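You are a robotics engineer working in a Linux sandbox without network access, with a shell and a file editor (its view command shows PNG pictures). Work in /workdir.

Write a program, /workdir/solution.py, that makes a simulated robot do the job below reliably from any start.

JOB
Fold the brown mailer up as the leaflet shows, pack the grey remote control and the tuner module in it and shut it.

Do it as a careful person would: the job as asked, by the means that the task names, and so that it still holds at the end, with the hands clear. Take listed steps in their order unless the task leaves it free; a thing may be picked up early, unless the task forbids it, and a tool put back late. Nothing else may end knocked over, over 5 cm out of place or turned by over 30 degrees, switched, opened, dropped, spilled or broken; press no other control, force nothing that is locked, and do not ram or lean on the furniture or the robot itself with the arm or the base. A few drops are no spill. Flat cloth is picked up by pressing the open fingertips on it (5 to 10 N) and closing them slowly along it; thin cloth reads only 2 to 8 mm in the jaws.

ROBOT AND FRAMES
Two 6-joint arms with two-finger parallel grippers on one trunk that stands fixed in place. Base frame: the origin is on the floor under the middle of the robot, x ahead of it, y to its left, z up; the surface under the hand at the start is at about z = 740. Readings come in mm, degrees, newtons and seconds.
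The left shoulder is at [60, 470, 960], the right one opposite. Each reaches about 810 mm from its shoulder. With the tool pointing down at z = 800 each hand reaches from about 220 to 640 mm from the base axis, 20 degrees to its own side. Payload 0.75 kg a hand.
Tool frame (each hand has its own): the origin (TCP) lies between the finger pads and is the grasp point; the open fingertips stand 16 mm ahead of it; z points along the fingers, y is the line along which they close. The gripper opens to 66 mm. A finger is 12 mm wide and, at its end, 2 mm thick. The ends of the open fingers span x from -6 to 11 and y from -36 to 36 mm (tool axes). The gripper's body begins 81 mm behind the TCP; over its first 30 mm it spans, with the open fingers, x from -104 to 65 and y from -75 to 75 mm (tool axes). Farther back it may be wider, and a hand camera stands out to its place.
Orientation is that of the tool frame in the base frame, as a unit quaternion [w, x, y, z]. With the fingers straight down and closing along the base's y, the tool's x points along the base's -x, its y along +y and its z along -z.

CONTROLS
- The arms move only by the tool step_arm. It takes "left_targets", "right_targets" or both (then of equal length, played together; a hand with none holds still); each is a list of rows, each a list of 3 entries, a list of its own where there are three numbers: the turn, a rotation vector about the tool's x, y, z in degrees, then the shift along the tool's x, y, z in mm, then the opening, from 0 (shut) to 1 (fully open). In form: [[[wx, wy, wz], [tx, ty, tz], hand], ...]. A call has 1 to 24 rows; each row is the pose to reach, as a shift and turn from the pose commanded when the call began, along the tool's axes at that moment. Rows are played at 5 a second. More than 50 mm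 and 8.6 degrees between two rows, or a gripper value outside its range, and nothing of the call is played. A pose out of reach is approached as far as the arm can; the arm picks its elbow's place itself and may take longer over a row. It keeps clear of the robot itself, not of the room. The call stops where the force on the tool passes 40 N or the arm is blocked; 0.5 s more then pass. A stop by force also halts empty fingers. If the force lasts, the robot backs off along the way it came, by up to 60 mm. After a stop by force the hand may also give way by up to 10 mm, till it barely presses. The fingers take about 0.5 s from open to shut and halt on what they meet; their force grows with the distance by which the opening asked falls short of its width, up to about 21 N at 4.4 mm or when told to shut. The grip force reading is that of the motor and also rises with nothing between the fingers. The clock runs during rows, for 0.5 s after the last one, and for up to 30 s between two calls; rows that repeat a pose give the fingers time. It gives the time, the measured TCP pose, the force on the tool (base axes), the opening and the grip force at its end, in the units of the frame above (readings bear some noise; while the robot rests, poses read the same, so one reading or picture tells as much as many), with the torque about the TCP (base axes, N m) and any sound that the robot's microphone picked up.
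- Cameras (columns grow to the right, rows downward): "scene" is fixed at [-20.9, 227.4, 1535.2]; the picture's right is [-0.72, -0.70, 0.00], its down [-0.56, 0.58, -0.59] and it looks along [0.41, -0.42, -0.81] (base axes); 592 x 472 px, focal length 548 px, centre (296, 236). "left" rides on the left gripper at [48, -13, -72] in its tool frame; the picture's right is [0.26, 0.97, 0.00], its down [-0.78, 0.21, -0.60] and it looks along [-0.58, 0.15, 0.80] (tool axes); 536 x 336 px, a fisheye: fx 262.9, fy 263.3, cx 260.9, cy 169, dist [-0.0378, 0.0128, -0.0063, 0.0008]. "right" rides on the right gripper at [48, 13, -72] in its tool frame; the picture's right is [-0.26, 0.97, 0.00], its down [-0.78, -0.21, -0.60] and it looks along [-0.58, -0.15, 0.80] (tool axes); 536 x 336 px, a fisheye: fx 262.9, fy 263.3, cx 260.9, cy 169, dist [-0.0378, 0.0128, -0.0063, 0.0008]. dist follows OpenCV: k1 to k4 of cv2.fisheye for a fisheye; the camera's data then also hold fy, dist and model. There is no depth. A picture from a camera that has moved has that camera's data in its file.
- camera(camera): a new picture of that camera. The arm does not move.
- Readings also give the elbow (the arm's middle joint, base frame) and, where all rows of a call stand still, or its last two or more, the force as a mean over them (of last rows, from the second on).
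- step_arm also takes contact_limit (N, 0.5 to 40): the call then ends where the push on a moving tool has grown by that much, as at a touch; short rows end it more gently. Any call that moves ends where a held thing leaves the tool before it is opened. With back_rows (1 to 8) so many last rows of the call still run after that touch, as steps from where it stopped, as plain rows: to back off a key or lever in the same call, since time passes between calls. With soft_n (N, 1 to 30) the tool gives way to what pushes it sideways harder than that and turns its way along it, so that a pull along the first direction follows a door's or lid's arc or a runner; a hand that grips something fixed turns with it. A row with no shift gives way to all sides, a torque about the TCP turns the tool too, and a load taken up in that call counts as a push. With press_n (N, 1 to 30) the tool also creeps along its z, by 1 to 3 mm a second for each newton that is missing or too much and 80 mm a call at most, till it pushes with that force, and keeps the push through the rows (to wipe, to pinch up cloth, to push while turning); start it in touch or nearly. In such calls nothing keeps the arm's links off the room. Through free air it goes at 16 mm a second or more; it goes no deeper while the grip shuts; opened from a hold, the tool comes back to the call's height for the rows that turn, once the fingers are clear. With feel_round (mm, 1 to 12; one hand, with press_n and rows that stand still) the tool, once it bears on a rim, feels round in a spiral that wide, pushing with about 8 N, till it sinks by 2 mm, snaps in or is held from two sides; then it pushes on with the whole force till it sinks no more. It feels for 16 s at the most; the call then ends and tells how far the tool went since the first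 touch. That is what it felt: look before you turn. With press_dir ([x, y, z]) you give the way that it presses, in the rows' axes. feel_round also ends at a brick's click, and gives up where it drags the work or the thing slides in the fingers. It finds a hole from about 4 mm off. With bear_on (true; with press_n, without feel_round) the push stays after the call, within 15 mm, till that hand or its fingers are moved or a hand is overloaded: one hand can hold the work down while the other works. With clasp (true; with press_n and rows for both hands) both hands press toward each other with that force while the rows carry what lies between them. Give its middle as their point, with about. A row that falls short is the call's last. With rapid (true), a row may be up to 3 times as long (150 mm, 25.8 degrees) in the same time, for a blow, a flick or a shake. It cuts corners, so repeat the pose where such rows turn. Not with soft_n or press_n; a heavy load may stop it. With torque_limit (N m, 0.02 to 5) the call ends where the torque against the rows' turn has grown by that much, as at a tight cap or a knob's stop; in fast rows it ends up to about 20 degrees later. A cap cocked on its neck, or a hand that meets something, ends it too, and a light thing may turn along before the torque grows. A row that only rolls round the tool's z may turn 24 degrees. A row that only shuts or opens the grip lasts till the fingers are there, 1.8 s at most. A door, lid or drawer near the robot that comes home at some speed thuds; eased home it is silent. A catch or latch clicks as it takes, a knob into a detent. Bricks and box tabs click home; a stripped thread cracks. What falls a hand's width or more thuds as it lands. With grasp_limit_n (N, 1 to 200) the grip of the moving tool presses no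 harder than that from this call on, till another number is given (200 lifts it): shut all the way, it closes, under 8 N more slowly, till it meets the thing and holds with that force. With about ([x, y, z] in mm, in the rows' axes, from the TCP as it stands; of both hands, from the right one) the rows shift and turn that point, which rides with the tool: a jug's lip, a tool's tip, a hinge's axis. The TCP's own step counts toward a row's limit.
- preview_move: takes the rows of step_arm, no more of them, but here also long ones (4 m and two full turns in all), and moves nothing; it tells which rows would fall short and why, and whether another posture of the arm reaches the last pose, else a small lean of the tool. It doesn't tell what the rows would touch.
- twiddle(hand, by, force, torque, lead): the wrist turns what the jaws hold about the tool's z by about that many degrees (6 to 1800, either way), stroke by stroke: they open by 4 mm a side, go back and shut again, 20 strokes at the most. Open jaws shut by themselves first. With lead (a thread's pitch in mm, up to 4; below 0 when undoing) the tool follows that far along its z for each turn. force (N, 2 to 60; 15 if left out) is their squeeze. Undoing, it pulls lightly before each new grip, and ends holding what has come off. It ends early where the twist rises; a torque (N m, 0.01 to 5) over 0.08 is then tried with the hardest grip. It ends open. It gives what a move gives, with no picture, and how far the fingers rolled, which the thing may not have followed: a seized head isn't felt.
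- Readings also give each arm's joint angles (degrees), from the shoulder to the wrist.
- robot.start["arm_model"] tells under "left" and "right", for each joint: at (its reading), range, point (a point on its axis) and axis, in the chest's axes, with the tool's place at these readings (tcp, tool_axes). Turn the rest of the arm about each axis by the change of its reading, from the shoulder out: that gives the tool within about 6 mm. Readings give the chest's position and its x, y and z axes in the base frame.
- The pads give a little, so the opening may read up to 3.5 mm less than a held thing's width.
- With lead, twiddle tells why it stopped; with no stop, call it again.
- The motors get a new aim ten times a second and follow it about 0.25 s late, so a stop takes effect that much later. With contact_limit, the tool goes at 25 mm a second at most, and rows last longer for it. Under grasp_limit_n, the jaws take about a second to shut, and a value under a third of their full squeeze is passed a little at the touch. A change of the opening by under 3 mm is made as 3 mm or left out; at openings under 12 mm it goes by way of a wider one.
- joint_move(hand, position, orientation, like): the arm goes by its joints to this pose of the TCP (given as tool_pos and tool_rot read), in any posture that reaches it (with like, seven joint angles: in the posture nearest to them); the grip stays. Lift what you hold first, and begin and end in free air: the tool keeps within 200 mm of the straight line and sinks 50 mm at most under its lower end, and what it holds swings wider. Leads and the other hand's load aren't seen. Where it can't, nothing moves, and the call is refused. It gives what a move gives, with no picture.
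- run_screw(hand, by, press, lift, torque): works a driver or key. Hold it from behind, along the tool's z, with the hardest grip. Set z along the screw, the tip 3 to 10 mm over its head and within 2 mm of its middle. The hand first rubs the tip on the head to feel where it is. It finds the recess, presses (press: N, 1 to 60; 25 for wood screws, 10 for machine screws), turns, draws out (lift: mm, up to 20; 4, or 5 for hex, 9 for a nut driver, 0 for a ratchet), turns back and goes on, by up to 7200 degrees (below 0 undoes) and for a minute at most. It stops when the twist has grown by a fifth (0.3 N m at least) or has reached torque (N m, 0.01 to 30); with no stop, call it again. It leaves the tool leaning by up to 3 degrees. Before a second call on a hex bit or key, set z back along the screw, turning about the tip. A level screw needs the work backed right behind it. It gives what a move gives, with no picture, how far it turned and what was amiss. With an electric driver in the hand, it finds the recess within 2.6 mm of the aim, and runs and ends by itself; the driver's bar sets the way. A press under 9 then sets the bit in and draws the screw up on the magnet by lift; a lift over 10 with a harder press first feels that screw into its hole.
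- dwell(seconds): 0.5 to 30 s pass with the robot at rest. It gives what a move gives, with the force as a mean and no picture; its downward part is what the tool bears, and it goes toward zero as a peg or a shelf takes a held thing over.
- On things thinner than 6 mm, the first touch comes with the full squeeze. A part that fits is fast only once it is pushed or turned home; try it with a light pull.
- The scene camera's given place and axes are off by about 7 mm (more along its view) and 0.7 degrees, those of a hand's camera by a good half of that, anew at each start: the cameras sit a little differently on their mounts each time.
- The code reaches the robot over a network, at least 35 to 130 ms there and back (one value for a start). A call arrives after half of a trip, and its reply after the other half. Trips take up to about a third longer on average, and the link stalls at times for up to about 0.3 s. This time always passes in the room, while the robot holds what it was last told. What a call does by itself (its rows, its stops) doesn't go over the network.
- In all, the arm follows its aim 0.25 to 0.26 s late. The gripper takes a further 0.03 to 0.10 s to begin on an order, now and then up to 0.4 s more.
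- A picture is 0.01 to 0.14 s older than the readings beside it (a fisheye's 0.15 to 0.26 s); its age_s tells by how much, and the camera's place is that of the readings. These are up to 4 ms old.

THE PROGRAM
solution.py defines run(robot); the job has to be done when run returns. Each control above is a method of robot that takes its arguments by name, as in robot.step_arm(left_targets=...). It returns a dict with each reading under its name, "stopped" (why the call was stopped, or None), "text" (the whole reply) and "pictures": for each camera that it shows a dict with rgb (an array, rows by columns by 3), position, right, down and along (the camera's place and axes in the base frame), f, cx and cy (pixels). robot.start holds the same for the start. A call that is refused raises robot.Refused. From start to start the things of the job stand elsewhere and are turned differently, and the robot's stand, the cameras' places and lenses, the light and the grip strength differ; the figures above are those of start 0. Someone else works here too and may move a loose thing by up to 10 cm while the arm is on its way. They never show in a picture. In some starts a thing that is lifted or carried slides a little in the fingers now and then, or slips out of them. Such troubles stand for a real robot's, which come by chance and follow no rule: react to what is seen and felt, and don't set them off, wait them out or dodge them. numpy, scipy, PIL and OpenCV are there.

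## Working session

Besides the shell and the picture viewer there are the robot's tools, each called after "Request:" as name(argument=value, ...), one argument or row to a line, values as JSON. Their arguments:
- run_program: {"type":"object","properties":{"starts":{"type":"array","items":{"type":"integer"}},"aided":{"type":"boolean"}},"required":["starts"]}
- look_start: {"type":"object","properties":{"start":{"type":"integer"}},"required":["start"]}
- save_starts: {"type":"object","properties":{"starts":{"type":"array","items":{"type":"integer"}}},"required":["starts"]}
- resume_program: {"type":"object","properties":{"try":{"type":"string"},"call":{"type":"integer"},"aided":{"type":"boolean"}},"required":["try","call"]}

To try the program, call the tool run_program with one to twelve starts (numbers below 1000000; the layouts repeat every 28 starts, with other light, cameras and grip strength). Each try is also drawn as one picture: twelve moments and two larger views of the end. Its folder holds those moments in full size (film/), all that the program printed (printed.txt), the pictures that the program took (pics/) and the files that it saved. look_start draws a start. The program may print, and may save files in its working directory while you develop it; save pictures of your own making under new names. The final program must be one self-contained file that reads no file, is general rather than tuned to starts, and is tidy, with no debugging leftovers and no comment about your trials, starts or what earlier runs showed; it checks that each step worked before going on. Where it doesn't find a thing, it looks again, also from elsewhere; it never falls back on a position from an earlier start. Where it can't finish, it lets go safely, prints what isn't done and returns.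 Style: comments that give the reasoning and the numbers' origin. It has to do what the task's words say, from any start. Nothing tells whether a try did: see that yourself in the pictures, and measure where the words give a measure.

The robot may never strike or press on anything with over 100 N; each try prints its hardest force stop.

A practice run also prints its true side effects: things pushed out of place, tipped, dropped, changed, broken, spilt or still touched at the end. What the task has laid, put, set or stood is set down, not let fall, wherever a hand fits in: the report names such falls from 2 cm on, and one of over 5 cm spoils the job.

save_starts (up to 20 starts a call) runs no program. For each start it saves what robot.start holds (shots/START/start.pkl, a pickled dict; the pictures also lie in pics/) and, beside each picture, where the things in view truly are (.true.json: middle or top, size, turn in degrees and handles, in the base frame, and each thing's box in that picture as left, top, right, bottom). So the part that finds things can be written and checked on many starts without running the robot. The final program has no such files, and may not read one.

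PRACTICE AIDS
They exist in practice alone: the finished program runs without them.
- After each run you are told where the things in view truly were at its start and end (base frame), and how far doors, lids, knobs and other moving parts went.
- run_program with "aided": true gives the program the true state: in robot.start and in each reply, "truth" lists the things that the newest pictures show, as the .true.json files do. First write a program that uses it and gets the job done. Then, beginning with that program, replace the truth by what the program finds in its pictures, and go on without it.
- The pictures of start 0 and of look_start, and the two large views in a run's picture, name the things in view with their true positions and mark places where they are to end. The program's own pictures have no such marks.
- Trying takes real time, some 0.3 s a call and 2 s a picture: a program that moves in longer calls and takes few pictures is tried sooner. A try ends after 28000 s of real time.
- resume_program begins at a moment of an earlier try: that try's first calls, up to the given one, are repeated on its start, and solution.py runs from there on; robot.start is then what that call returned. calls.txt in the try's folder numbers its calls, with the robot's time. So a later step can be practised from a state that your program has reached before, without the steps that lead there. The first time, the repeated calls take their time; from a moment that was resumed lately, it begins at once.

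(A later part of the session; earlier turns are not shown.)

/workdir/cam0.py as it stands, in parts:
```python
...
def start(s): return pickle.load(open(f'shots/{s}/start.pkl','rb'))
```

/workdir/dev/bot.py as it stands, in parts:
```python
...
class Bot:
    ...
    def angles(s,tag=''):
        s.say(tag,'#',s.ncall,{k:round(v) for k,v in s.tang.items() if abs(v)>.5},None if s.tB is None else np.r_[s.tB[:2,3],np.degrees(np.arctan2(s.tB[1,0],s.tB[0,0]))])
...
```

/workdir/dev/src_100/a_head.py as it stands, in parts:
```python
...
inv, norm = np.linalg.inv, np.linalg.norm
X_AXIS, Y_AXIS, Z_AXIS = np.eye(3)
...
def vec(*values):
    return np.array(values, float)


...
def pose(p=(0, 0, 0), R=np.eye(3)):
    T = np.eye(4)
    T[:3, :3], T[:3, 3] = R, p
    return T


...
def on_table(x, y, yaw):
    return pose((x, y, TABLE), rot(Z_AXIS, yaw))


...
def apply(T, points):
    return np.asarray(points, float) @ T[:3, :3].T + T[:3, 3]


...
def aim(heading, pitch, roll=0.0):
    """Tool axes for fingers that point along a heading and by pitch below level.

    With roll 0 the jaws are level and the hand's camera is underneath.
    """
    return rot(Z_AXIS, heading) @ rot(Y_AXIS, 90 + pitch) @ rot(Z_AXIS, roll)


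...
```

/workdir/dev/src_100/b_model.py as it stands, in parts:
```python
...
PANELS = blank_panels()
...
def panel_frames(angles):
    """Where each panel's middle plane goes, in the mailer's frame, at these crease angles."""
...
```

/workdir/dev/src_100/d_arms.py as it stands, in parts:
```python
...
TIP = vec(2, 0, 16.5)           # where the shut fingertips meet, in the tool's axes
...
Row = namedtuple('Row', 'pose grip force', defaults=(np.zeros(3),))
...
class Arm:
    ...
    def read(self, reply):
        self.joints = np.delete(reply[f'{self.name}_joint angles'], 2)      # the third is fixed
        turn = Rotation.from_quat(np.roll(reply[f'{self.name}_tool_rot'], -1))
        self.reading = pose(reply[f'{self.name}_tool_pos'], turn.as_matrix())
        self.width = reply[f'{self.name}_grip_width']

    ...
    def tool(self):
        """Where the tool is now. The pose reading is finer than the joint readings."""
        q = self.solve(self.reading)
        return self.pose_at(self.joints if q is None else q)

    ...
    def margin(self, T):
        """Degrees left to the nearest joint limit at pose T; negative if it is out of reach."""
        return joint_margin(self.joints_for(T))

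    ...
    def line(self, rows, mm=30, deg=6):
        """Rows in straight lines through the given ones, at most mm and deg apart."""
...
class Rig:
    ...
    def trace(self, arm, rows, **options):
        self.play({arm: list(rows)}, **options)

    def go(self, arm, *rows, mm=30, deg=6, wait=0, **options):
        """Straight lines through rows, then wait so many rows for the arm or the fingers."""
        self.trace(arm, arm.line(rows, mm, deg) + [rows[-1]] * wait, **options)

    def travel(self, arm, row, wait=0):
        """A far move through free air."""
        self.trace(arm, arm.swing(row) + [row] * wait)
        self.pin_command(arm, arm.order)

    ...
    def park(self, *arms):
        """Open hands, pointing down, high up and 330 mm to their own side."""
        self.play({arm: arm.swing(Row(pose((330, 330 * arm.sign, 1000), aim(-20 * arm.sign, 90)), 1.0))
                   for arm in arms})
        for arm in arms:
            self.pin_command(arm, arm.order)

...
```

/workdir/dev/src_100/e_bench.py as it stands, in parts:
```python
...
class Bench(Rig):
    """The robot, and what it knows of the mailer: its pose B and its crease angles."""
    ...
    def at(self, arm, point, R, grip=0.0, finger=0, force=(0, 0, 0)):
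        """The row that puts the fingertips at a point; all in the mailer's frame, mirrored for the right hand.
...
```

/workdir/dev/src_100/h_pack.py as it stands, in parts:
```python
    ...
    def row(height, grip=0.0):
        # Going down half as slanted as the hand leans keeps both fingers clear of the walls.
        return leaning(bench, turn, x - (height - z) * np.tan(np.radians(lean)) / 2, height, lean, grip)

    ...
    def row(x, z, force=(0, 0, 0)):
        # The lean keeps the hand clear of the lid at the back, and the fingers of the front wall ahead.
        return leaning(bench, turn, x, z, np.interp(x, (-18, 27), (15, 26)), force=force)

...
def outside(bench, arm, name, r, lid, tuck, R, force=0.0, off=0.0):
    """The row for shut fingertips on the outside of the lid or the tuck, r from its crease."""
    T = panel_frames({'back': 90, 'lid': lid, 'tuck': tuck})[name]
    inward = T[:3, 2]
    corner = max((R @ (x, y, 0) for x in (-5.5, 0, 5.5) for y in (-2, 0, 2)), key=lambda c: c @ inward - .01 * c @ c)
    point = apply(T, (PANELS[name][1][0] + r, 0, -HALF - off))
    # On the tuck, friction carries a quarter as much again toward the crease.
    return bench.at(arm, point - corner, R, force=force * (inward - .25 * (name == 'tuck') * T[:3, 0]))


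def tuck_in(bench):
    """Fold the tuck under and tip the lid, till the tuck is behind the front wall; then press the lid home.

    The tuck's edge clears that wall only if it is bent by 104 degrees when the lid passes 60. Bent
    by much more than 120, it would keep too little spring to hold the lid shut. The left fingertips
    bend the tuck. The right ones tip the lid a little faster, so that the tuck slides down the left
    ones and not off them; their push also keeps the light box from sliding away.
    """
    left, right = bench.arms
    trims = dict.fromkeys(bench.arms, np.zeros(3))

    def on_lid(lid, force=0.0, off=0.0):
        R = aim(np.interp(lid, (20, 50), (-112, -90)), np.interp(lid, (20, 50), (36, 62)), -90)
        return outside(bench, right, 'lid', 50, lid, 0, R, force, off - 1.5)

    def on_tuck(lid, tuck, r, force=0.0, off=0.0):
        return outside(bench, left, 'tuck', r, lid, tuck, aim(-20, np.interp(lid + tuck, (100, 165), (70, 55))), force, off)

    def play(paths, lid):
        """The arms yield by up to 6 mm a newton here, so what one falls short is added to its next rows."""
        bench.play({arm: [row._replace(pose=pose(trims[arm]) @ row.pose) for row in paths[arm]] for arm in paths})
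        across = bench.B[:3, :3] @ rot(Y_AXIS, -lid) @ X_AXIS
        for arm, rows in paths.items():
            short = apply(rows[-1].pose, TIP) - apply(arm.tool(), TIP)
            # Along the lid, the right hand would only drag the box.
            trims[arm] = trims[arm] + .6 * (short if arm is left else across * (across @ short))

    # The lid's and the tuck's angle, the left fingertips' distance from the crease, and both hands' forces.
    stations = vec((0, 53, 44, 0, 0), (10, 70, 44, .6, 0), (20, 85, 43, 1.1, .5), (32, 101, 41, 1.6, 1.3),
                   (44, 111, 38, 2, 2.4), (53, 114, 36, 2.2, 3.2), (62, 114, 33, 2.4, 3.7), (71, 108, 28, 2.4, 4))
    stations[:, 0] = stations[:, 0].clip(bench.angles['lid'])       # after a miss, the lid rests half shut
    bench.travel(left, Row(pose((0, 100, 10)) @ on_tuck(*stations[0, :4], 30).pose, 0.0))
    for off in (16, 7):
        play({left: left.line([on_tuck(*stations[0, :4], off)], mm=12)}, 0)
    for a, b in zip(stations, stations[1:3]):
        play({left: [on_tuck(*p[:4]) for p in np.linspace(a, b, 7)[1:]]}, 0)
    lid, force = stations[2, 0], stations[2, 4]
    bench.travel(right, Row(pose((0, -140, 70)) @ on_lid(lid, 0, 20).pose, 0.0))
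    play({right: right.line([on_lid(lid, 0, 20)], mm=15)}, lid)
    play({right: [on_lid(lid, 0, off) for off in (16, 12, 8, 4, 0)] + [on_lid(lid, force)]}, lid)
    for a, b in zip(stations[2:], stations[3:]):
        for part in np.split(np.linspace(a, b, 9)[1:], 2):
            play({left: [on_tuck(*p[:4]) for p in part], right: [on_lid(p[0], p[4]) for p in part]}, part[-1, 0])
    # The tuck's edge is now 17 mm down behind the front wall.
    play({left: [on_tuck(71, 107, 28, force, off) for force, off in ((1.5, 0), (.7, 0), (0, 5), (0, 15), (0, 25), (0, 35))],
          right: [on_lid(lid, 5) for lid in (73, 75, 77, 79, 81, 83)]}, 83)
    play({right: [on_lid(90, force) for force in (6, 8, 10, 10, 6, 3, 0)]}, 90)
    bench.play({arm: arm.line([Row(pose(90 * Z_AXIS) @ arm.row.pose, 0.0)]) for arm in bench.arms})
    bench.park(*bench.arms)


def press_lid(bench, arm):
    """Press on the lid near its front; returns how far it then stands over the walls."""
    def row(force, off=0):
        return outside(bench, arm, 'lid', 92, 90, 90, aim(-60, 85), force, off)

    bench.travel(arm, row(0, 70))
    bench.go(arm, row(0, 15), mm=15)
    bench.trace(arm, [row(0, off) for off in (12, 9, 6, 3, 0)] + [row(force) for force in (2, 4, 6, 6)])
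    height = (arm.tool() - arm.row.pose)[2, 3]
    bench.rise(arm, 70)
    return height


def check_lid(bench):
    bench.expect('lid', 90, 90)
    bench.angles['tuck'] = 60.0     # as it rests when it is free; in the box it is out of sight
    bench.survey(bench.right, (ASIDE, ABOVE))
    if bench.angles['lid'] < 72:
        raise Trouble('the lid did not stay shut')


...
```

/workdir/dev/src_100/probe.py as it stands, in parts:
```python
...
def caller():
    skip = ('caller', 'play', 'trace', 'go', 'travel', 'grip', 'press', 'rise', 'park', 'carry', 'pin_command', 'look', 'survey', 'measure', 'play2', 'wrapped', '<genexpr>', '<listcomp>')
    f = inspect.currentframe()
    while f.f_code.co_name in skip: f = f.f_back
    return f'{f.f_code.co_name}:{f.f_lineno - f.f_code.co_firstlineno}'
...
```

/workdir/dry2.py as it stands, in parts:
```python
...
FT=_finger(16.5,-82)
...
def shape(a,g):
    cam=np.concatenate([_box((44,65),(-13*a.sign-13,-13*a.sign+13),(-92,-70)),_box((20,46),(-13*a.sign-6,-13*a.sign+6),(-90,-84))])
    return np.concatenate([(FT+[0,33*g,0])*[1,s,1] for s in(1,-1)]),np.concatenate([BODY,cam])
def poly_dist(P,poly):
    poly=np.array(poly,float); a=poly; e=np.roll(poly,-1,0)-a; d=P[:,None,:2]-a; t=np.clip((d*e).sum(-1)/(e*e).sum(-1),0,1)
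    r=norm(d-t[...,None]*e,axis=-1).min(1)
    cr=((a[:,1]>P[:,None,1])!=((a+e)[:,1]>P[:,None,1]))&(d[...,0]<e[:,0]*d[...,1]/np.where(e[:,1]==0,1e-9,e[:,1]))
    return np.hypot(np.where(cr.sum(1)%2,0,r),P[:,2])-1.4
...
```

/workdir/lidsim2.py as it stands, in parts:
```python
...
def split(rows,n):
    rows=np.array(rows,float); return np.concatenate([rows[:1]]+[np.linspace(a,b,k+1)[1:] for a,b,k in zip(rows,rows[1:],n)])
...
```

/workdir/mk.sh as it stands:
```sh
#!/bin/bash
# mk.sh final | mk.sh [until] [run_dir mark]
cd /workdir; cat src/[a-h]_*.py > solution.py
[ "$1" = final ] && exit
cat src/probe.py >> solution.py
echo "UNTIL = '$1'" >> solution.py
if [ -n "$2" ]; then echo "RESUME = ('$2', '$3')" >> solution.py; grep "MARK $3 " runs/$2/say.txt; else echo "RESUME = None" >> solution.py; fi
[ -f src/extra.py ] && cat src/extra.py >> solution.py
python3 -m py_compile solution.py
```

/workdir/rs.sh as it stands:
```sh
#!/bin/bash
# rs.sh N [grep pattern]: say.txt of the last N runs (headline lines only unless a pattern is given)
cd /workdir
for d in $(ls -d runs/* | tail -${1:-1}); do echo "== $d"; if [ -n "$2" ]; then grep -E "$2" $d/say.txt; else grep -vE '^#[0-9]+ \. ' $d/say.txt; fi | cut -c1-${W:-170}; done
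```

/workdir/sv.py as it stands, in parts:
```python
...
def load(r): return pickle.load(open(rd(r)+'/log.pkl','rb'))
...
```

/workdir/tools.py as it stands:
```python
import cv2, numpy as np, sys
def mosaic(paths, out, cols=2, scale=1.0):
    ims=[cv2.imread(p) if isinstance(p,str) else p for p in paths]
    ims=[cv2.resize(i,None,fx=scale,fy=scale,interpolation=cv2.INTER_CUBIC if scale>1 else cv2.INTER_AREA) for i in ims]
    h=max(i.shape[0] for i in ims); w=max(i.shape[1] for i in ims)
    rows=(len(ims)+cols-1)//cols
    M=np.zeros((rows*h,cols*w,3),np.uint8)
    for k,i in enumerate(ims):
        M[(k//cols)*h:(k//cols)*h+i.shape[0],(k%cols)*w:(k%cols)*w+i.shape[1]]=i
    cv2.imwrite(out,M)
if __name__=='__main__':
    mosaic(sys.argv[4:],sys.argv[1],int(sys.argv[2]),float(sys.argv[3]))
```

```bash
cd /workdir; cp -r src dev/src_101; python3 - <<'E'
s=open('src/h_pack.py').read()
a=s.index('def tuck_in(bench):'); b=s.index('def press_lid(')
new='''def tuck_in(bench):
    """Fold the tuck under and tip the lid, till the tuck is behind the front wall; then press the lid home.

    The tuck's edge clears that wall only if it is bent by 104 degrees when the lid passes 60; 122
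    leaves 15 mm to spare. The left fingertips do not slide on the tuck, and so steer both creases.
    Their push would shove the light box away, so the right ones press against it on the lid, so near
    the hinge that this hardly tips the lid.
    """
    left, right = bench.arms
    trim = np.zeros(3)

    def on_lid(lid, force=0.0, off=0.0):
        R = aim(np.interp(lid, (20, 50), (-112, -90)), np.interp(lid, (20, 50), (36, 62)), -90)
        return outside(bench, right, 'lid', 26, lid, 0, R, force, off)

    def on_tuck(lid, tuck, r, force=0.0, off=0.0):
        R = aim(-20, np.interp(lid + tuck, (100, 165), (70, 55)))
        return outside(bench, left, 'tuck', r, lid, tuck, R, force, off)

    def steer(rows, others=None):
        """The arm yields by up to 6 mm a newton here, so what it falls short is added to its next rows."""
        nonlocal trim
        bench.play({left: [row._replace(pose=pose(trim) @ row.pose) for row in rows], **(others or {})})
        trim = trim + .6 * (apply(rows[-1].pose, TIP) - apply(left.tool(), TIP))

    # The lid's and the tuck's angle, the left fingertips' distance from the crease, and both hands' forces.
    stations = vec((0, 53, 37, 0, 0), (10, 70, 37, .8, 0), (20, 85, 37, 1.6, 1), (32, 102, 37, 2.4, 2.4),
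                   (44, 115, 37, 2.8, 4), (53, 122, 37, 3, 4.8), (61, 122, 36, 3, 5.3), (70, 119, 29, 3, 8))
    stations[:, 0] = stations[:, 0].clip(bench.angles['lid'])
    bench.travel(left, Row(pose((0, 100, 10)) @ on_tuck(*stations[0, :4], 30).pose, 0.0))
    for off in (16, 7):
        steer(left.line([on_tuck(*stations[0, :4], off)], mm=12))
    for a, b in zip(stations, stations[1:3]):
        steer([on_tuck(*p[:4]) for p in np.linspace(a, b, 7)[1:]])
    lid, force = stations[2, 0], stations[2, 4]
    bench.travel(right, Row(pose((0, -140, 70)) @ on_lid(lid, 0, 20).pose, 0.0))
    bench.go(right, on_lid(lid, 0, 20), mm=15)
    bench.trace(right, [on_lid(lid, 0, off) for off in (16, 12, 8, 4, 0)] + [on_lid(lid, force)])
    for a, b in zip(stations[2:], stations[3:]):
        for part in np.split(np.linspace(a, b, 9)[1:], 2):
            steer([on_tuck(*p[:4]) for p in part], {right: [on_lid(p[0], p[4]) for p in part]})
    # The tuck's edge is now 17 mm down behind the front wall, and springs against it.
    steer([on_tuck(70, tuck, 29, force) for tuck, force in np.linspace((116, 2.5), (100, 0), 6)]
          + [on_tuck(70, 100, 29, 0, off) for off in (8, 16, 25, 35)],
          {right: [on_lid(*p) for p in np.linspace((71, 9), (82, 11), 10)]})
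    bench.trace(right, [on_lid(90, force) for force in (11, 13, 13, 9, 6, 3, 0)])
    bench.play({arm: arm.line([Row(pose(90 * Z_AXIS) @ arm.row.pose, 0.0)]) for arm in bench.arms})
    bench.park(*bench.arms)


'''
s=s[:a]+new+s[b:]
s=s.replace('''    # On the tuck, friction carries a quarter as much again toward the crease.
    return bench.at(arm, point - corner, R, force=force * (inward - .25 * (name == 'tuck') * T[:3, 0]))''','''    return bench.at(arm, point - corner, R, force=force * inward)''')
s=s.replace("if bench.angles['lid'] < 72:","if bench.angles['lid'] < 65:")
open('src/h_pack.py','w').write(s)
p=open('src/probe.py').read()
p=p.replace("'carry', 'pin_command'","'carry', 'steer', 'pin_command'")
open('src/probe.py','w').write(p)
E
./mk.sh; for y in 0 -38; do python3 dry2.py shut_lid 360 $y 0 2>&1 | tail -14 | cut -c1-170; done; cat dry2.py | head -50
```

```text
   tuck_in:37 ['shut_lid'] rbody lid:-5 rbody tuck:-5 rbody rwin:-5
   tuck_in:40 ['shut_lid'] rbody lid:-5 rbody tuck:-5 rbody rwin:-4
   tuck_in:40 ['shut_lid'] rbody lid:-5 rbody tuck:-4 rbody rwin:-3
   tuck_in:40 ['shut_lid'] rbody lid:-4 rbody tuck:-4
ok
32 calls 59.2 s
   tuck_in:37 ['shut_lid'] rbody lid:-5 rbody tuck:-5 rbody rwin:-5
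   tuck_in:40 ['shut_lid'] rbody lid:-5 rbody tuck:-5 rbody rwin:-4
   tuck_in:40 ['shut_lid'] rbody lid:-5 rbody tuck:-4 rbody rwin:-3
   tuck_in:40 ['shut_lid'] rbody lid:-4 rbody tuck:-4
ok
32 calls 60.0 s
"""dry2.py first_step B.x B.y yaw [leaf]: kinematic run of solution.py with clearances."""
import sys,pickle,os,inspect
import numpy as np
from scipy.spatial import cKDTree
exec(open('/workdir/solution.py').read())
def _box(x,y,z,step=7.):
    ax=[np.linspace(a,b,max(2,int((b-a)/step)+1)) for a,b in(x,y,z)]; G=np.stack(np.meshgrid(*ax,indexing='ij'),-1); m=np.zeros(G.shape[:3],bool)
    m[[0,-1]]=True; m[:,[0,-1]]=True; m[:,:,[0,-1]]=True; return G[m]
def _finger(z0,z1):
    out=[]
    for z in np.arange(z0,z1,-4.):
        yi=np.interp(-z,[-16.5,50,74],[0,7,8]); yo=np.interp(-z,[-16.5,20,40,74],[2,20,25,26]); xa=np.interp(-z,[-16.5,42,56],[-3,-25,-19]); xb=np.interp(-z,[-16.5,42,56],[8,26,20])
        out.append(_box((xa,xb),(yi,yo),(z,z+.01),6.))
    return np.concatenate(out)
FT=_finger(16.5,-82)
BODY=np.concatenate([_box((-19,19),(-75,75),(-98,-81)),_box((-37,12),(-18,18),(-134,-87)),_box((-68,-37),(-12,12),(-134,-118)),
    apply(pose((-87,0,-117),rot((0,1,0),25)),_box((-23,23),(-22,22),(-13,13))),_box((-30,38),(-30,30),(-225,-134),12)])
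def shape(a,g):
    cam=np.concatenate([_box((44,65),(-13*a.sign-13,-13*a.sign+13),(-92,-70)),_box((20,46),(-13*a.sign-6,-13*a.sign+6),(-90,-84))])
    return np.concatenate([(FT+[0,33*g,0])*[1,s,1] for s in(1,-1)]),np.concatenate([BODY,cam])
def poly_dist(P,poly):
    poly=np.array(poly,float); a=poly; e=np.roll(poly,-1,0)-a; d=P[:,None,:2]-a; t=np.clip((d*e).sum(-1)/(e*e).sum(-1),0,1)
    r=norm(d-t[...,None]*e,axis=-1).min(1)
    cr=((a[:,1]>P[:,None,1])!=((a+e)[:,1]>P[:,None,1]))&(d[...,0]<e[:,0]*d[...,1]/np.where(e[:,1]==0,1e-9,e[:,1]))
    return np.hypot(np.where(cr.sum(1)%2,0,r),P[:,2])-1.4
LEAF=float(os.environ.get('LEAF',640)); WIDE=float(os.environ.get('WIDE',300))
class Refused(Exception): pass
class Fake:
    Refused=Refused
    def __init__(s,start):
        s.start=start; s.r=dict(start); s.arms={h:Arm(h,k,start) for h,k in(('left',1),('right',-1))}; s.T={h:a.reading for h,a in s.arms.items()}; s.rows=0; s.calls=0
    def step_arm(s,left_targets=None,right_targets=None,**k):
        s.calls+=1; s.rows+=len(left_targets or right_targets)
        for h,rows in(('left',left_targets),('right',right_targets)):
            if rows is None: continue
            assert len(rows)<=24; prev=np.eye(4)
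            for w,t,g in rows:
                D=pose(t,from_rotvec(w)); d,a=gap(prev,D); prev=D; assert d<=50 and a<=8.6 and 0<=g<=1,(d,a,g)
                q=s.arms[h].solve(s.T[h]@D); assert joint_margin(q)>0,('limit',q)
            s.T[h]=T=s.T[h]@D; s.r=dict(s.r); s.r[h+'_tool_pos']=T[:3,3].tolist(); s.r[h+'_tool_rot']=np.roll(Rotation.from_matrix(T[:3,:3]).as_quat(),1).tolist(); s.r[h+'_joint angles']=np.insert(q,2,0).tolist(); s.r[h+'_grip_width']=66*g if g else 2 if any(f.function=='hold_front' for f in inspect.stack(0)) else 40
        return s.r
    def joint_move(s,**k): return s.r
    def check(s,b,orders,who):
        free=any(f.function in('travel','park','scan_table') for f in inspect.stack(0)[:6]); n=len(next(iter(orders.values()))); worst={}; F=panel_frames(b.angles)
        def low(k,v): worst[k]=min(worst.get(k,1e9),v)
        for i in sorted({*range(0,n,2),n-1}):
            rows={a:orders[a][i].row if a in orders else a.row for a in b.arms}; W={a:[apply(r.pose,p) for p in shape(a,r.grip)] for a,r in rows.items()}
            for a in orders:
                h=a.name[0]; P=np.concatenate(W[a]); Q=P[abs(P[:,1])<200]
                if len(Q): low(h+'leaf',((LEAF-Q[:,0])*.866+(Q[:,2]-740)*.5).min()-10)
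```

```bash
cd /workdir; cat > /tmp/clr.py <<'E'
import sys; sys.argv=['x']
src=open('/workdir/dry2.py').read(); exec(src[:src.index('LEAF=')])
st=pickle.load(open('/workdir/shots/0/start.pkl','rb'))
class R: start=st
b=Bench(R); b.B=on_table(360,0,0)
ang={n:90 for n in b.angles}
for lid,tuck in((15,88),(20,85),(30,100),(44,115),(53,122),(61,122),(70,119),(80,100),(90,90)):
    ang.update(lid=lid,tuck=tuck); F=panel_frames(ang); l=max(lid,20)
    rr=outside(b,b.right,'lid',26,l,0,aim(np.interp(l,(20,50),(-112,-90)),np.interp(l,(20,50),(36,62)),-90))
    l2=min(l,70); lr=outside(b,b.left,'tuck',37 if l2<65 else 29,l2,tuck,aim(-20,np.interp(l2+tuck,(100,165),(70,55))))
    out=[]
    W={}
    for a,r in((b.right,rr),(b.left,lr)):
        f,body=[apply(inv(b.B)@r.pose,p) for p in shape(a,0)]; W[a]=np.r_[f,body]; sh=f[np.tile(FT[:,2],2)<5]
        for nm,P in(('body',body),('shank',sh)):
            d={k:poly_dist(apply(inv(F[k]),P),PANELS[k][3]).min() for k in PANELS}; k=min(d,key=d.get); out.append(f'{a.name[0]}{nm} {k} {d[k]:.0f}')
    print(lid,tuck,out,'hands %.0f'%cKDTree(W[b.left]).query(W[b.right])[0].min(),'margins %.0f %.0f'%(b.left.margin(lr.pose),b.right.margin(rr.pose)))
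E
python3 /tmp/clr.py
```

```text
15 88 ['rbody right wing -1', 'rshank lid -1', 'lbody tuck 84', 'lshank tuck 7'] hands 61 margins 38 21
20 85 ['rbody tuck -1', 'rshank lid 2', 'lbody tuck 85', 'lshank tuck 11'] hands 62 margins 38 21
30 100 ['rbody lid -1', 'rshank lid 1', 'lbody lid 77', 'lshank tuck 9'] hands 54 margins 41 26
44 115 ['rbody tuck 14', 'rshank lid 2', 'lbody lid 60', 'lshank tuck 5'] hands 41 margins 36 30
53 122 ['rbody lid 28', 'rshank lid 4', 'lbody lid 53', 'lshank tuck 2'] hands 39 margins 34 30
61 122 ['rbody lid 40', 'rshank lid 5', 'lbody lid 50', 'lshank tuck 1'] hands 38 margins 32 30
70 119 ['rbody right wing 52', 'rshank lid 6', 'lbody lid 55', 'lshank lid -1'] hands 39 margins 32 30
80 100 ['rbody lid 56', 'rshank lid 7', 'lbody lid 73', 'lshank lid 2'] hands 46 margins 32 29
90 90 ['rbody right outer 55', 'rshank lid 8', 'lbody left outer 89', 'lshank front 19'] hands 45 margins 33 30
```

```bash
cd /workdir; cat > /tmp/clr2.py <<'E'
import sys,itertools; sys.argv=['x']
src=open('/workdir/dry2.py').read(); exec(src[:src.index('LEAF=')])
st=pickle.load(open('/workdir/shots/0/start.pkl','rb'))
class R: start=st
b=Bench(R); ang={n:90 for n in b.angles}
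f0,body0=shape(b.right,0); sh0=f0[np.tile(FT[:,2],2)<5][::3]; body0=body0[::3]
for lid,tuck,l in((14,88,20),(42,115,45),(88,90,88)):
    ang.update(lid=lid,tuck=tuck); F=panel_frames(ang); res=[]
    for h,p,ro in itertools.product((-90,-100,-112,-124,-136),(25,36,48,60,72),(-135,-90,-45,0,45,90,135)):
        m=99
        for x,y in((345,0),(380,0),(345,-45),(380,-45)):
            b.B=on_table(x,y,0); r=outside(b,b.right,'lid',26,l,0,aim(h,p,ro)); m=min(m,b.right.margin(r.pose))
        if m<8: continue
        T=inv(b.B)@r.pose; d=[min(poly_dist(apply(inv(F[k])@T,P),PANELS[k][3]).min() for k in('lid','tuck','right wing','right outer','back')) for P in(body0,sh0)]
        res.append((round(min(d[0],25)+3*min(d[1],5)),h,p,ro,round(m),round(d[0]),round(d[1]),round(apply(T,body0)[:,2].min()),round(apply(T,body0)[:,0].max())))
    print(lid); [print('  ',r) for r in sorted(res,reverse=True)[:(14 if lid<20 else 0)]]
    if lid>20: print([r[1:] for r in res if r[3] in(90,45,-90) and r[0]>=34 and r[2] in(36,48,60) and r[1] in(-90,-100,-112)])
E
python3 /tmp/clr2.py
```

```text
14
   (28, -124, 36, 90, 9, 31, 1, 83, 195)
   (21, -124, 36, 45, 9, 28, -1, 89, 203)
   (19, -124, 48, 45, 12, 22, -1, 111, 185)
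   (15, -112, 25, 90, 15, 19, -1, 63, 170)
   (15, -124, 60, 45, 13, 18, -1, 132, 163)
   (13, -124, 72, 135, 12, 16, -1, 162, 144)
   (13, -124, 36, -135, 8, 16, -1, 82, 215)
   (12, -112, 72, 135, 16, 17, -1, 162, 139)
   (11, -124, 60, 135, 13, 15, -1, 142, 154)
   (10, -124, 48, 135, 12, 14, -1, 116, 170)
   (10, -124, 48, -135, 11, 14, -1, 113, 211)
   (9, -112, 36, 90, 12, 13, -1, 86, 161)
   (9, -124, 72, 45, 12, 13, -1, 151, 137)
   (9, -124, 36, 0, 10, 12, -1, 87, 196)
42
[(-112, 48, -90, 20, 23, 4, 106, 187), (-112, 60, -90, 20, 24, 4, 130, 178)]
88
[(-90, 48, -90, 26, 36, 5, 89, 146), (-90, 48, 45, 25, 30, 4, 94, 93), (-90, 60, -90, 28, 52, 7, 113, 146), (-90, 60, 45, 28, 50, 7, 113, 93), (-90, 60, 90, 12, 52, 7, 113, 93), (-100, 48, -90, 26, 34, 5, 89, 160), (-100, 48, 45, 25, 31, 4, 94, 102), (-100, 60, -90, 25, 51, 7, 113, 157), (-100, 60, 45, 26, 50, 7, 113, 95), (-112, 48, -90, 21, 34, 5, 89, 173), (-112, 48, 45, 22, 40, 4, 94, 132), (-112, 60, -90, 21, 52, 7, 113, 165), (-112, 60, 45, 22, 55, 7, 113, 116)]
```

```bash
cd /workdir; sed -i 's/for lid,tuck,l in((14,88,20),(42,115,45),(88,90,88))/for lid,tuck,l in((23,93,26),(33,103,35),(45,116,47),(60,122,62),(88,90,88))/; s/(-90,-100,-112,-124,-136),(25,36,48,60,72),(-135,-90,-45,0,45,90,135)/(-100,-110,-120,-127),(36,45,54),(45,60,75,90)/' /tmp/clr2.py; python3 - <<'E'
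s=open('/tmp/clr2.py').read(); s=s[:s.index('    print(lid);')]+"    print(lid,' '.join('%d,%d,%d:m%d b%d s%d;'%r[1:7] for r in res if r[5]>15 and r[6]>=(0 if lid<30 else 2 if lid<50 else 4)))\n"; open('/tmp/clr2.py','w').write(s)
E
python3 /tmp/clr2.py
```

```text
23 -110,36,90:m13 b21 s0; -120,36,45:m12 b32 s0; -120,36,90:m12 b35 s2; -120,45,45:m15 b31 s0; -120,54,45:m16 b29 s0; -120,54,60:m14 b29 s1; -127,45,45:m10 b40 s2; -127,54,45:m11 b37 s1; -127,54,60:m10 b36 s2;
33 -120,36,45:m11 b36 s2; -120,36,90:m13 b40 s3; -120,45,45:m16 b37 s2; -120,54,45:m17 b36 s2; -120,54,60:m13 b43 s3; -127,36,90:m8 b47 s4; -127,45,45:m11 b44 s3; -127,54,45:m12 b45 s3; -127,54,60:m10 b42 s4;
45 -100,54,45:m26 b20 s2; -100,54,75:m9 b37 s2; -110,45,45:m20 b31 s2; -110,54,45:m22 b32 s3; -110,54,60:m18 b39 s3; -120,36,45:m11 b34 s3; -120,36,90:m13 b40 s3; -120,45,45:m16 b41 s3; -120,54,45:m17 b44 s4; -120,54,60:m13 b50 s4; -127,36,45:m9 b38 s4; -127,36,90:m9 b49 s4; -127,45,45:m11 b48 s4; -127,54,45:m13 b51 s5; -127,54,60:m10 b54 s5;
60 -100,54,45:m27 b30 s4; -100,54,60:m23 b37 s4; -110,45,45:m20 b37 s4; -110,54,45:m23 b41 s5; -110,54,60:m17 b46 s5; -120,45,45:m17 b44 s5; -120,54,45:m18 b50 s5; -120,54,60:m12 b54 s6; -127,36,45:m9 b33 s4; -127,45,45:m13 b44 s6; -127,45,90:m8 b52 s5; -127,54,45:m13 b56 s6; -127,54,60:m9 b57 s6;
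88 -100,54,45:m27 b41 s6; -100,54,60:m21 b45 s6; -110,45,45:m18 b34 s4; -110,54,45:m23 b46 s6; -110,54,60:m16 b45 s6; -120,45,45:m16 b36 s4; -120,45,90:m9 b32 s4; -120,54,45:m19 b49 s6; -120,54,60:m11 b44 s6; -127,45,45:m14 b35 s4; -127,45,90:m10 b39 s4; -127,54,45:m16 b48 s6;
```

```bash
cd /workdir; python3 - <<'E'
s=open('src/h_pack.py').read()
s=s.replace('''        R = aim(np.interp(lid, (20, 50), (-112, -90)), np.interp(lid, (20, 50), (36, 62)), -90)
        return outside(bench, right, 'lid', 26, lid, 0, R, force, off)''','''        return outside(bench, right, 'lid', 26, lid, 0, aim(-122, 52, 45), force, off)''')
s=s.replace('''(10, 70, 37, .8, 0), (20, 85, 37, 1.6, 1), (32, 102, 37, 2.4, 2.4),
                   (44, 115, 37, 2.8, 4),''','''(13, 73, 37, .9, 0), (26, 91, 37, 1.8, 1.5), (35, 104, 37, 2.5, 2.8),
                   (44, 115, 37, 2.8, 4),''')
s=s.replace("bench.travel(right, Row(pose((0, -140, 70)) @ on_lid(lid, 0, 20).pose, 0.0))","bench.travel(right, Row(pose((0, -130, 60)) @ on_lid(lid, 0, 20).pose, 0.0))")
open('src/h_pack.py','w').write(s)
E
./mk.sh; for y in 0 -45; do LID=25 python3 dry2.py shut_lid 365 $y 0 2>&1 | tail -8 | cut -c1-170; done; ./mk.sh "" 101_start52 crease_left;  grep "MARK crease_left" runs/101_start48/say.txt
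```

```text
   tuck_in:39 ['shut_lid'] hands:-1
ok
34 calls 65.8 s
   tuck_in:39 ['shut_lid'] hands:-2
   tuck_in:39 ['shut_lid'] hands:-1
ok
34 calls 66.6 s
#433 MARK crease_left t 950.3 real 387 
#499 MARK crease_left t 1062.5 real 436 
```

```bash
cd /workdir; sed -n 51,70p dry2.py | cut -c1-220
```

```text
                low(h+'deck',np.hypot(np.maximum(P[:,0]-185,0),np.maximum(P[:,2]-833,0)).min()-8); low(h+'table',W[a][1][:,2].min()-765)
                Q=P[P[:,2]<860]
                if len(Q) and h=='l': low('wide',WIDE-Q[:,1].max())
                low(h+'joint',joint_margin(orders[a][i].joints)-8)
                if b.B is not None:
                  for name in PANELS:
                    Q=apply(inv(b.B@F[name]),P if free else W[a][1]); Q=Q[abs(Q[:,2])<15]
                    if len(Q): low(h+('~' if free else 'body ')+short(name),poly_dist(Q,PANELS[name][3]).min()-(10 if free else 4))
            low('hands',cKDTree(np.concatenate(W[b.left])).query(np.concatenate(W[b.right])[::2],distance_upper_bound=60)[0].min()-15)
        bad=' '.join(f'{k}:{v:.0f}' for k,v in worst.items() if v<0)
        if bad: print('  ',who,[f.function for f in inspect.stack(0) if f.function in [x.__name__ for x,_ in STEPS]],bad)
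    def prepare(s,b,names,first):
        b.B=on_table(*map(float,sys.argv[2:5])); b.room=LEAF; b.home=on_table(min(WORK_X,LEAF-END_X-8),-10,0)
        k=names.index(sys.argv[1]); A=b.angles; b.left_edge=float(os.environ.get('EDGE',280))
        if k>names.index('prepare_right'): A.update({n:86. for n in A if 'ear' in n}); A.update({n:20. for n in A if 'inner' in n})
        if k>names.index('tilt_back'): A.update(back=16.)
        if k>names.index('tilt_front'): A.update(front=22.)
        if k>names.index('fold_right'): A.update(front=88.,back=88.)
        for side in('left','right'):
            if k>names.index('fold_'+side): A.update({n:90. for n in A if n.startswith(side) and 'wing' not in n})
```

```bash
cd /workdir; cat > /tmp/clr3.py <<'E'
import sys,itertools; sys.argv=['x']
src=open('/workdir/dry2.py').read(); exec(src[:src.index('LEAF=')])
st=pickle.load(open('/workdir/shots/0/start.pkl','rb'))
class R: start=st
b=Bench(R); b.B=on_table(365,-20,0)
S=((26,91,37),(35,104,37),(44,115,37),(53,122,37),(61,122,36),(70,119,29))
for ro in((-122,52,45),(-122,52,60),(-120,42,45),(-122,45,35),(-120,36,90),(-122,52,30)):
  for lh,lr_ in((-20,0),(-35,0),(-20,30),(-20,-30)):
    o=[];m=99
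    for lid,tuck,r in S:
        rr=outside(b,b.right,'lid',26,lid,0,aim(*ro)); lr=outside(b,b.left,'tuck',r,lid,tuck,aim(lh,np.interp(lid+tuck,(100,165),(70,55)),lr_))
        A,B=[apply(inv(b.B)@x.pose,np.concatenate(shape(a,0))) for a,x in((b.left,lr),(b.right,rr))]; d,i=cKDTree(A).query(B); o.append(round(d.min())); m=min(m,b.left.margin(lr.pose),b.right.margin(rr.pose))
        if d.min()<=min(o)+.5: w=B[d.argmin()].round()
    print(ro,lh,lr_,o,round(m),w)
E
python3 /tmp/clr3.py
```

```text
(-122, 52, 45) -20 0 [37, 23, 21, 20, 16, 13] 21 [-22. -27. 219.]
(-122, 52, 45) -35 0 [39, 25, 26, 26, 20, 17] 21 [-22. -27. 219.]
(-122, 52, 45) -20 30 [37, 23, 22, 23, 19, 16] 21 [-26. -40. 213.]
(-122, 52, 45) -20 -30 [34, 42, 49, 51, 49, 49] 21 [ -7. -58. 242.]
(-122, 52, 60) -20 0 [37, 45, 40, 36, 31, 28] 13 [-28. -51. 206.]
(-122, 52, 60) -35 0 [43, 42, 40, 37, 34, 30] 13 [-28. -51. 206.]
(-122, 52, 60) -20 30 [43, 32, 31, 29, 27, 24] 13 [-28. -51. 206.]
(-122, 52, 60) -20 -30 [31, 40, 48, 51, 54, 54] 13 [-12. -64. 240.]
(-120, 42, 45) -20 0 [49, 43, 45, 42, 35, 32] 20 [-10. -48. 218.]
(-120, 42, 45) -35 0 [46, 45, 50, 48, 41, 38] 20 [-10. -48. 218.]
(-120, 42, 45) -20 30 [42, 41, 44, 43, 36, 33] 20 [-10. -48. 218.]
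(-120, 42, 45) -20 -30 [50, 59, 64, 65, 63, 62] 20 [  7. -74. 240.]
(-122, 45, 35) -20 0 [35, 34, 40, 34, 28, 30] 19 [ -6. -39. 223.]
(-122, 45, 35) -35 0 [37, 37, 43, 37, 32, 34] 19 [  1. -28. 229.]
(-122, 45, 35) -20 30 [37, 36, 41, 35, 29, 31] 19 [-10. -45. 220.]
(-122, 45, 35) -20 -30 [46, 54, 60, 58, 56, 57] 19 [  0. -76. 238.]
(-120, 36, 90) -20 0 [70, 74, 73, 71, 73, 75] 17 [ 43. -24. 129.]
(-120, 36, 90) -35 0 [71, 74, 73, 71, 72, 75] 17 [35. -5. 94.]
(-120, 36, 90) -20 30 [71, 74, 73, 71, 73, 75] 17 [35. -5. 94.]
(-120, 36, 90) -20 -30 [73, 73, 72, 71, 73, 76] 17 [35. -5. 94.]
(-122, 52, 30) -20 0 [31, 21, 23, 18, 13, 14] 21 [-22. -37. 227.]
(-122, 52, 30) -35 0 [31, 20, 26, 21, 16, 18] 21 [ -7. -11. 228.]
(-122, 52, 30) -20 30 [38, 25, 24, 19, 13, 15] 21 [-26. -43. 225.]
(-122, 52, 30) -20 -30 [34, 37, 41, 36, 33, 35] 21 [ -3.  -5. 231.]
```

```bash
cd /workdir; sed -i "s/aim(-122, 52, 45)/aim(-121, 43, 45)/" src/h_pack.py; echo "STRICT = True" > src/extra.py; ./mk.sh; LID=25 python3 dry2.py shut_lid 365 -45 0 2>&1 | tail -8 | cut -c1-170; ./mk.sh "" 101_start52 crease_left
```

```text
ok
34 calls 66.6 s
#433 MARK crease_left t 950.3 real 387 
```

Request:
resume_program(
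  try="101_start52",
  call=433,
  aided=true,
)

```text
start 52: the program ran to its end; ended at 1004 s after 29 calls; force stops 0; side effects: none; picture: runs/102_start52/film.png
truly, at the start (base frame, mm): brown mailer middle [350.0, -128.0, 741.0], turned -67.0 degrees; grey remote control middle [484.0, -343.0, 749.0], turned 114.0 degrees; brown mailer inside top [354.0, -127.0, 743.0], turned -67.0 degrees; tuner module middle [566.0, 190.0, 748.0], turned 25.0 degrees; brown mailer right inner wall middle [425.0, -304.0, 741.0], turned to 0.0 degrees (shut 90.0, open 0.0); brown mailer right wall top middle [412.0, -273.0, 741.0], turned to 0.0 degrees (shut 90.0, open 0.0); brown mailer right outer wall middle [399.0, -242.0, 741.0], turned to -0.0 degrees (shut 90.0, open 0.0); brown mailer right front ear middle [317.0, -268.0, 741.0], turned to -0.0 degrees (shut 90.0, open 0.0); brown mailer right back ear middle [474.0, -200.0, 741.0], turned to 0.0 degrees (shut 90.0, open 0.0); brown mailer right lid wing middle [551.0, -156.0, 741.0], turned to 0.0 degrees (shut 90.0, open 0.0); caddy middle [430.0, 533.0, 754.0], turned -90.0 degrees; brown mailer front wall middle [271.0, -162.0, 741.0], turned to 0.0 degrees (shut 90.0, open 0.0); brown mailer back wall middle [430.0, -94.0, 741.0], turned to -0.0 degrees (shut 90.0, open 0.0); lens brush middle [325.0, 377.0, 789.0], turned -90.0 degrees; brown mailer lid middle [509.0, -60.0, 741.0], turned to -0.0 degrees (shut 90.0, open 0.0); air blower middle [400.0, 377.0, 796.0], turned -90.0 degrees
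truly, at the end (base frame, mm): brown mailer middle [344.0, -9.0, 741.0], turned -90.0 degrees; grey remote control middle [376.0, -1.0, 752.0], turned -180.0 degrees; brown mailer inside top [348.0, -9.0, 743.0], turned -90.0 degrees; tuner module middle [327.0, -7.0, 751.0], turned 2.0 degrees; brown mailer right wall top middle [344.0, -99.0, 802.0], turned to 91.0 degrees (shut 90.0, open 0.0); brown mailer right lid wing middle [345.0, -90.0, 779.0], turned to 92.4 degrees (shut 90.0, open 0.0); brown mailer right outer wall middle [344.0, -103.0, 772.0], turned to 89.5 degrees (shut 90.0, open 0.0); brown mailer right inner wall middle [344.0, -96.0, 772.0], turned to 88.3 degrees (shut 90.0, open 0.0); brown mailer lid middle [344.0, -9.0, 801.0], turned to 90.6 degrees (shut 90.0, open 0.0); brown mailer tuck flap middle [290.0, -9.0, 772.0], turned to 89.0 degrees (shut 90.0, open 0.0); brown mailer front wall middle [287.0, -9.0, 772.0], turned to 89.3 degrees (shut 90.0, open 0.0); air blower middle [400.0, 377.0, 796.0], turned -90.0 degrees; brown mailer back wall middle [400.0, -9.0, 772.0], turned to 90.9 degrees (shut 90.0, open 0.0); swab tube middle [475.0, 377.0, 785.0], turned -90.0 degrees; brown mailer left wall top middle [344.0, 81.0, 803.0], turned to 88.3 degrees (shut 90.0, open 0.0); brown mailer left lid wing middle [344.0, 72.0, 779.0], turned to 91.8 degrees (shut 90.0, open 0.0)
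truly, parts that move: brown mailer right inner wall turns from 90 (shut) to 0 (open) degrees: 0 at the start, -0.1 to 108.5 on the way, 88.3 at the end; brown mailer right wall top turns from 90 (shut) to 0 (open) degrees: 0 at the start, 0 to 94.6 on the way, 91 at the end; brown mailer right outer wall turns from 90 (shut) to 0 (open) degrees: -0 at the start, -0 to 90.4 on the way, 89.5 at the end; brown mailer right front ear turns from 90 (shut) to 0 (open) degrees: -0 at the start, -0 to 162.3 on the way, 89.5 at the end; brown mailer right back ear turns from 90 (shut) to 0 (open) degrees: 0 at the start, 0 to 158.3 on the way, 89.5 at the end; brown mailer right lid wing turns from 90 (shut) to 0 (open) degrees: 0 at the start, -2 to 172 on the way, 92.4 at the end; brown mailer front wall turns from 90 (shut) to 0 (open) degrees: 0 at the start, 0 to 91.9 on the way, 89.3 at the end; brown mailer back wall turns from 90 (shut) to 0 (open) degrees: -0 at the start, -0 to 91.3 on the way, 90.9 at the end
#462 TROUBLE ['shut_lid:1837', 'check_lid:1825'] Trouble('the lid did not stay shut')
#462 FAIL ['attempt:1901', '_retreat:2016'] KeyError('strict')
```

```bash
cd /workdir; ./rs.sh 1 "tuck_in|SURVEY|STOP|HEARD" | cut -c1-140 | sed 's/ w 0.0 o [0-9]*//; s/tuck_in://'; M=ot K=1.5 python3 sv.py 102
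```

```text
== runs/102_start52
#435 SURVEY shut_lid:5 l True n263 s0.83 e0.16 B [359.  -1.  -0.] off [6.1 3.  0.9] tuck=33/52 lfear=82/90 rfear=82/90 rbear=81/90
#437 . 28 l [ 48.3  98.8 231.4] e [-3 -1  0] F [-6  6 -1] 
#438 . 30 l [ 41.6   0.7 212. ] e [-1  1  2] F [-6 10 -2] 
#439 . 30 l [ 37.5  -0.1 202.6] e [-1  0  1] F [  5 -10   1] 
#440 . 32 l [  1.7   1.2 173. ] e [ 1  1 -1] F [  5 -11   3] lid=15 tuck=68
#441 . 32 l [-23.5  -1.  147.8] e [2 2 2] F [  3 -11   3] lid=29 tuck=85 B[351  -5  -1]
#443 . 34 r [ 71.8 128.3 152.8] e [ 2  0 -1] F [-8  4  0] 
#444 . 35 r [68.  -3.5 94.1] e [-2 -2  1] F [-8  8  2] 
#445 . 36 r [47.9 -2.2 80.8] e [-4 -1 -4] F [12 -8 -2] 
#446 . 39 l [-34.   -0.8 136.5] e [2 1 4] F [ 0 -5  4] lid=36 tuck=88
#446 . 39 r [45.4 -1.5 79. ] e [-4  0 -5] F [13 -9 -4] 
#447 . 39 l [-38.9  -1.4 124. ] e [0 0 4] F [-3 -2  7] lid=43 tuck=98
#447 . 39 r [43.  -2.  78.9] e [-5 -1 -4] F [12 -6  0] 
#448 . 39 l [-42.   -2.3 113.4] e [-3 -2  4] F [-5 -1  7] lid=49 tuck=103 B[354  -6   1]
#448 . 39 r [42.2 -2.4 78.1] e [-4 -1 -4] F [13 -8  0] 
#449 . 39 l [-37.2   0.7 102.5] e [1 0 2] F [-4 -1  4] lid=42 tuck=119
#449 . 39 r [43.1 -1.9 80.6] e [-2 -1  0] F [13 -8  2] 
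#450 . 39 l [-32.9   4.5  95.9] e [7 5 2] F [-3  0  4] lid=40 tuck=128 B[352  -7   0]
#450 . 39 r [42.2 -1.  81. ] e [-1  0  2] F [13 -7  3] 
#451 . 39 l [-34.4   1.6  90. ] e [11  5  4] F [-3  1  3] 
#451 . 39 r [41.3 -0.7 80.9] e [-1  1  3] F [ 8 -5  5] 
#452 . 39 l [-38.8   1.3  82.6] e [12  5  3] F [-2  1  3] lid=46 B[349  -8   0]
#452 . 39 r [37.2  0.4 79.5] e [1 2 1] F [13 -7  6] 
#453 . 39 l [-41.5   0.3  77.9] e [13  5  5] F [-2 -2  4] lid=49
#453 . 39 r [36.1  0.4 78.3] e [1 2 1] F [11 -7  5] 
#454 . 39 l [-46.1  -0.9  71.3] e [12  5  3] F [-2 -2  2] lid=56 tuck=130 B[344  -9   0]
#454 . 39 r [29.3  2.1 76.2] e [ 0  4 -2] F [12 -7  5] 
#455 . 39 l [-49.3  -1.1  67.6] e [11  4  3] F [-2 -2  2] lid=59 tuck=128
#455 . 39 r [28.5  2.3 75.2] e [ 0  4 -2] F [ 8 -3 10] 
#456 . 41 l [-105.7   -2.9   66.5] e [-2  2 -5] F [  1 -10  -5] lid=91 tuck=88
#456 . 41 r [25.9  2.5 67.8] e [-1  4 -4] F [ 4 -3 21] 
#457 . 44 r [24.8 -3.8 68.5] e [-2 -2  1] F [-2  1  2] 
#458 . 45 l [-105.3   -4.1  157.8] e [-2  1 -4] F [ 1  0 -5] 
#458 . 45 r [ 22.   -2.8 154. ] e [-4 -1 -4] F [ 1 -1 -5] 
#460 . 46 l [-33.2 331.3 242. ] e [-1  0 -2] F [ 6 -3  0] w 65.7 o 7 
#460 . 46 r [-30.7 328.9 243.9] e [-1 -1  0] F [ 7 -4  0] w 65.7 o 6 
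#462 SURVEY check_lid:3 r True n215 s0.85 e0.13 B [351.  -6.   0.] off [6.5 2.5 0.4] lid=53/91 tuck=60/89 lfear=82/90 rfear=82/90
```

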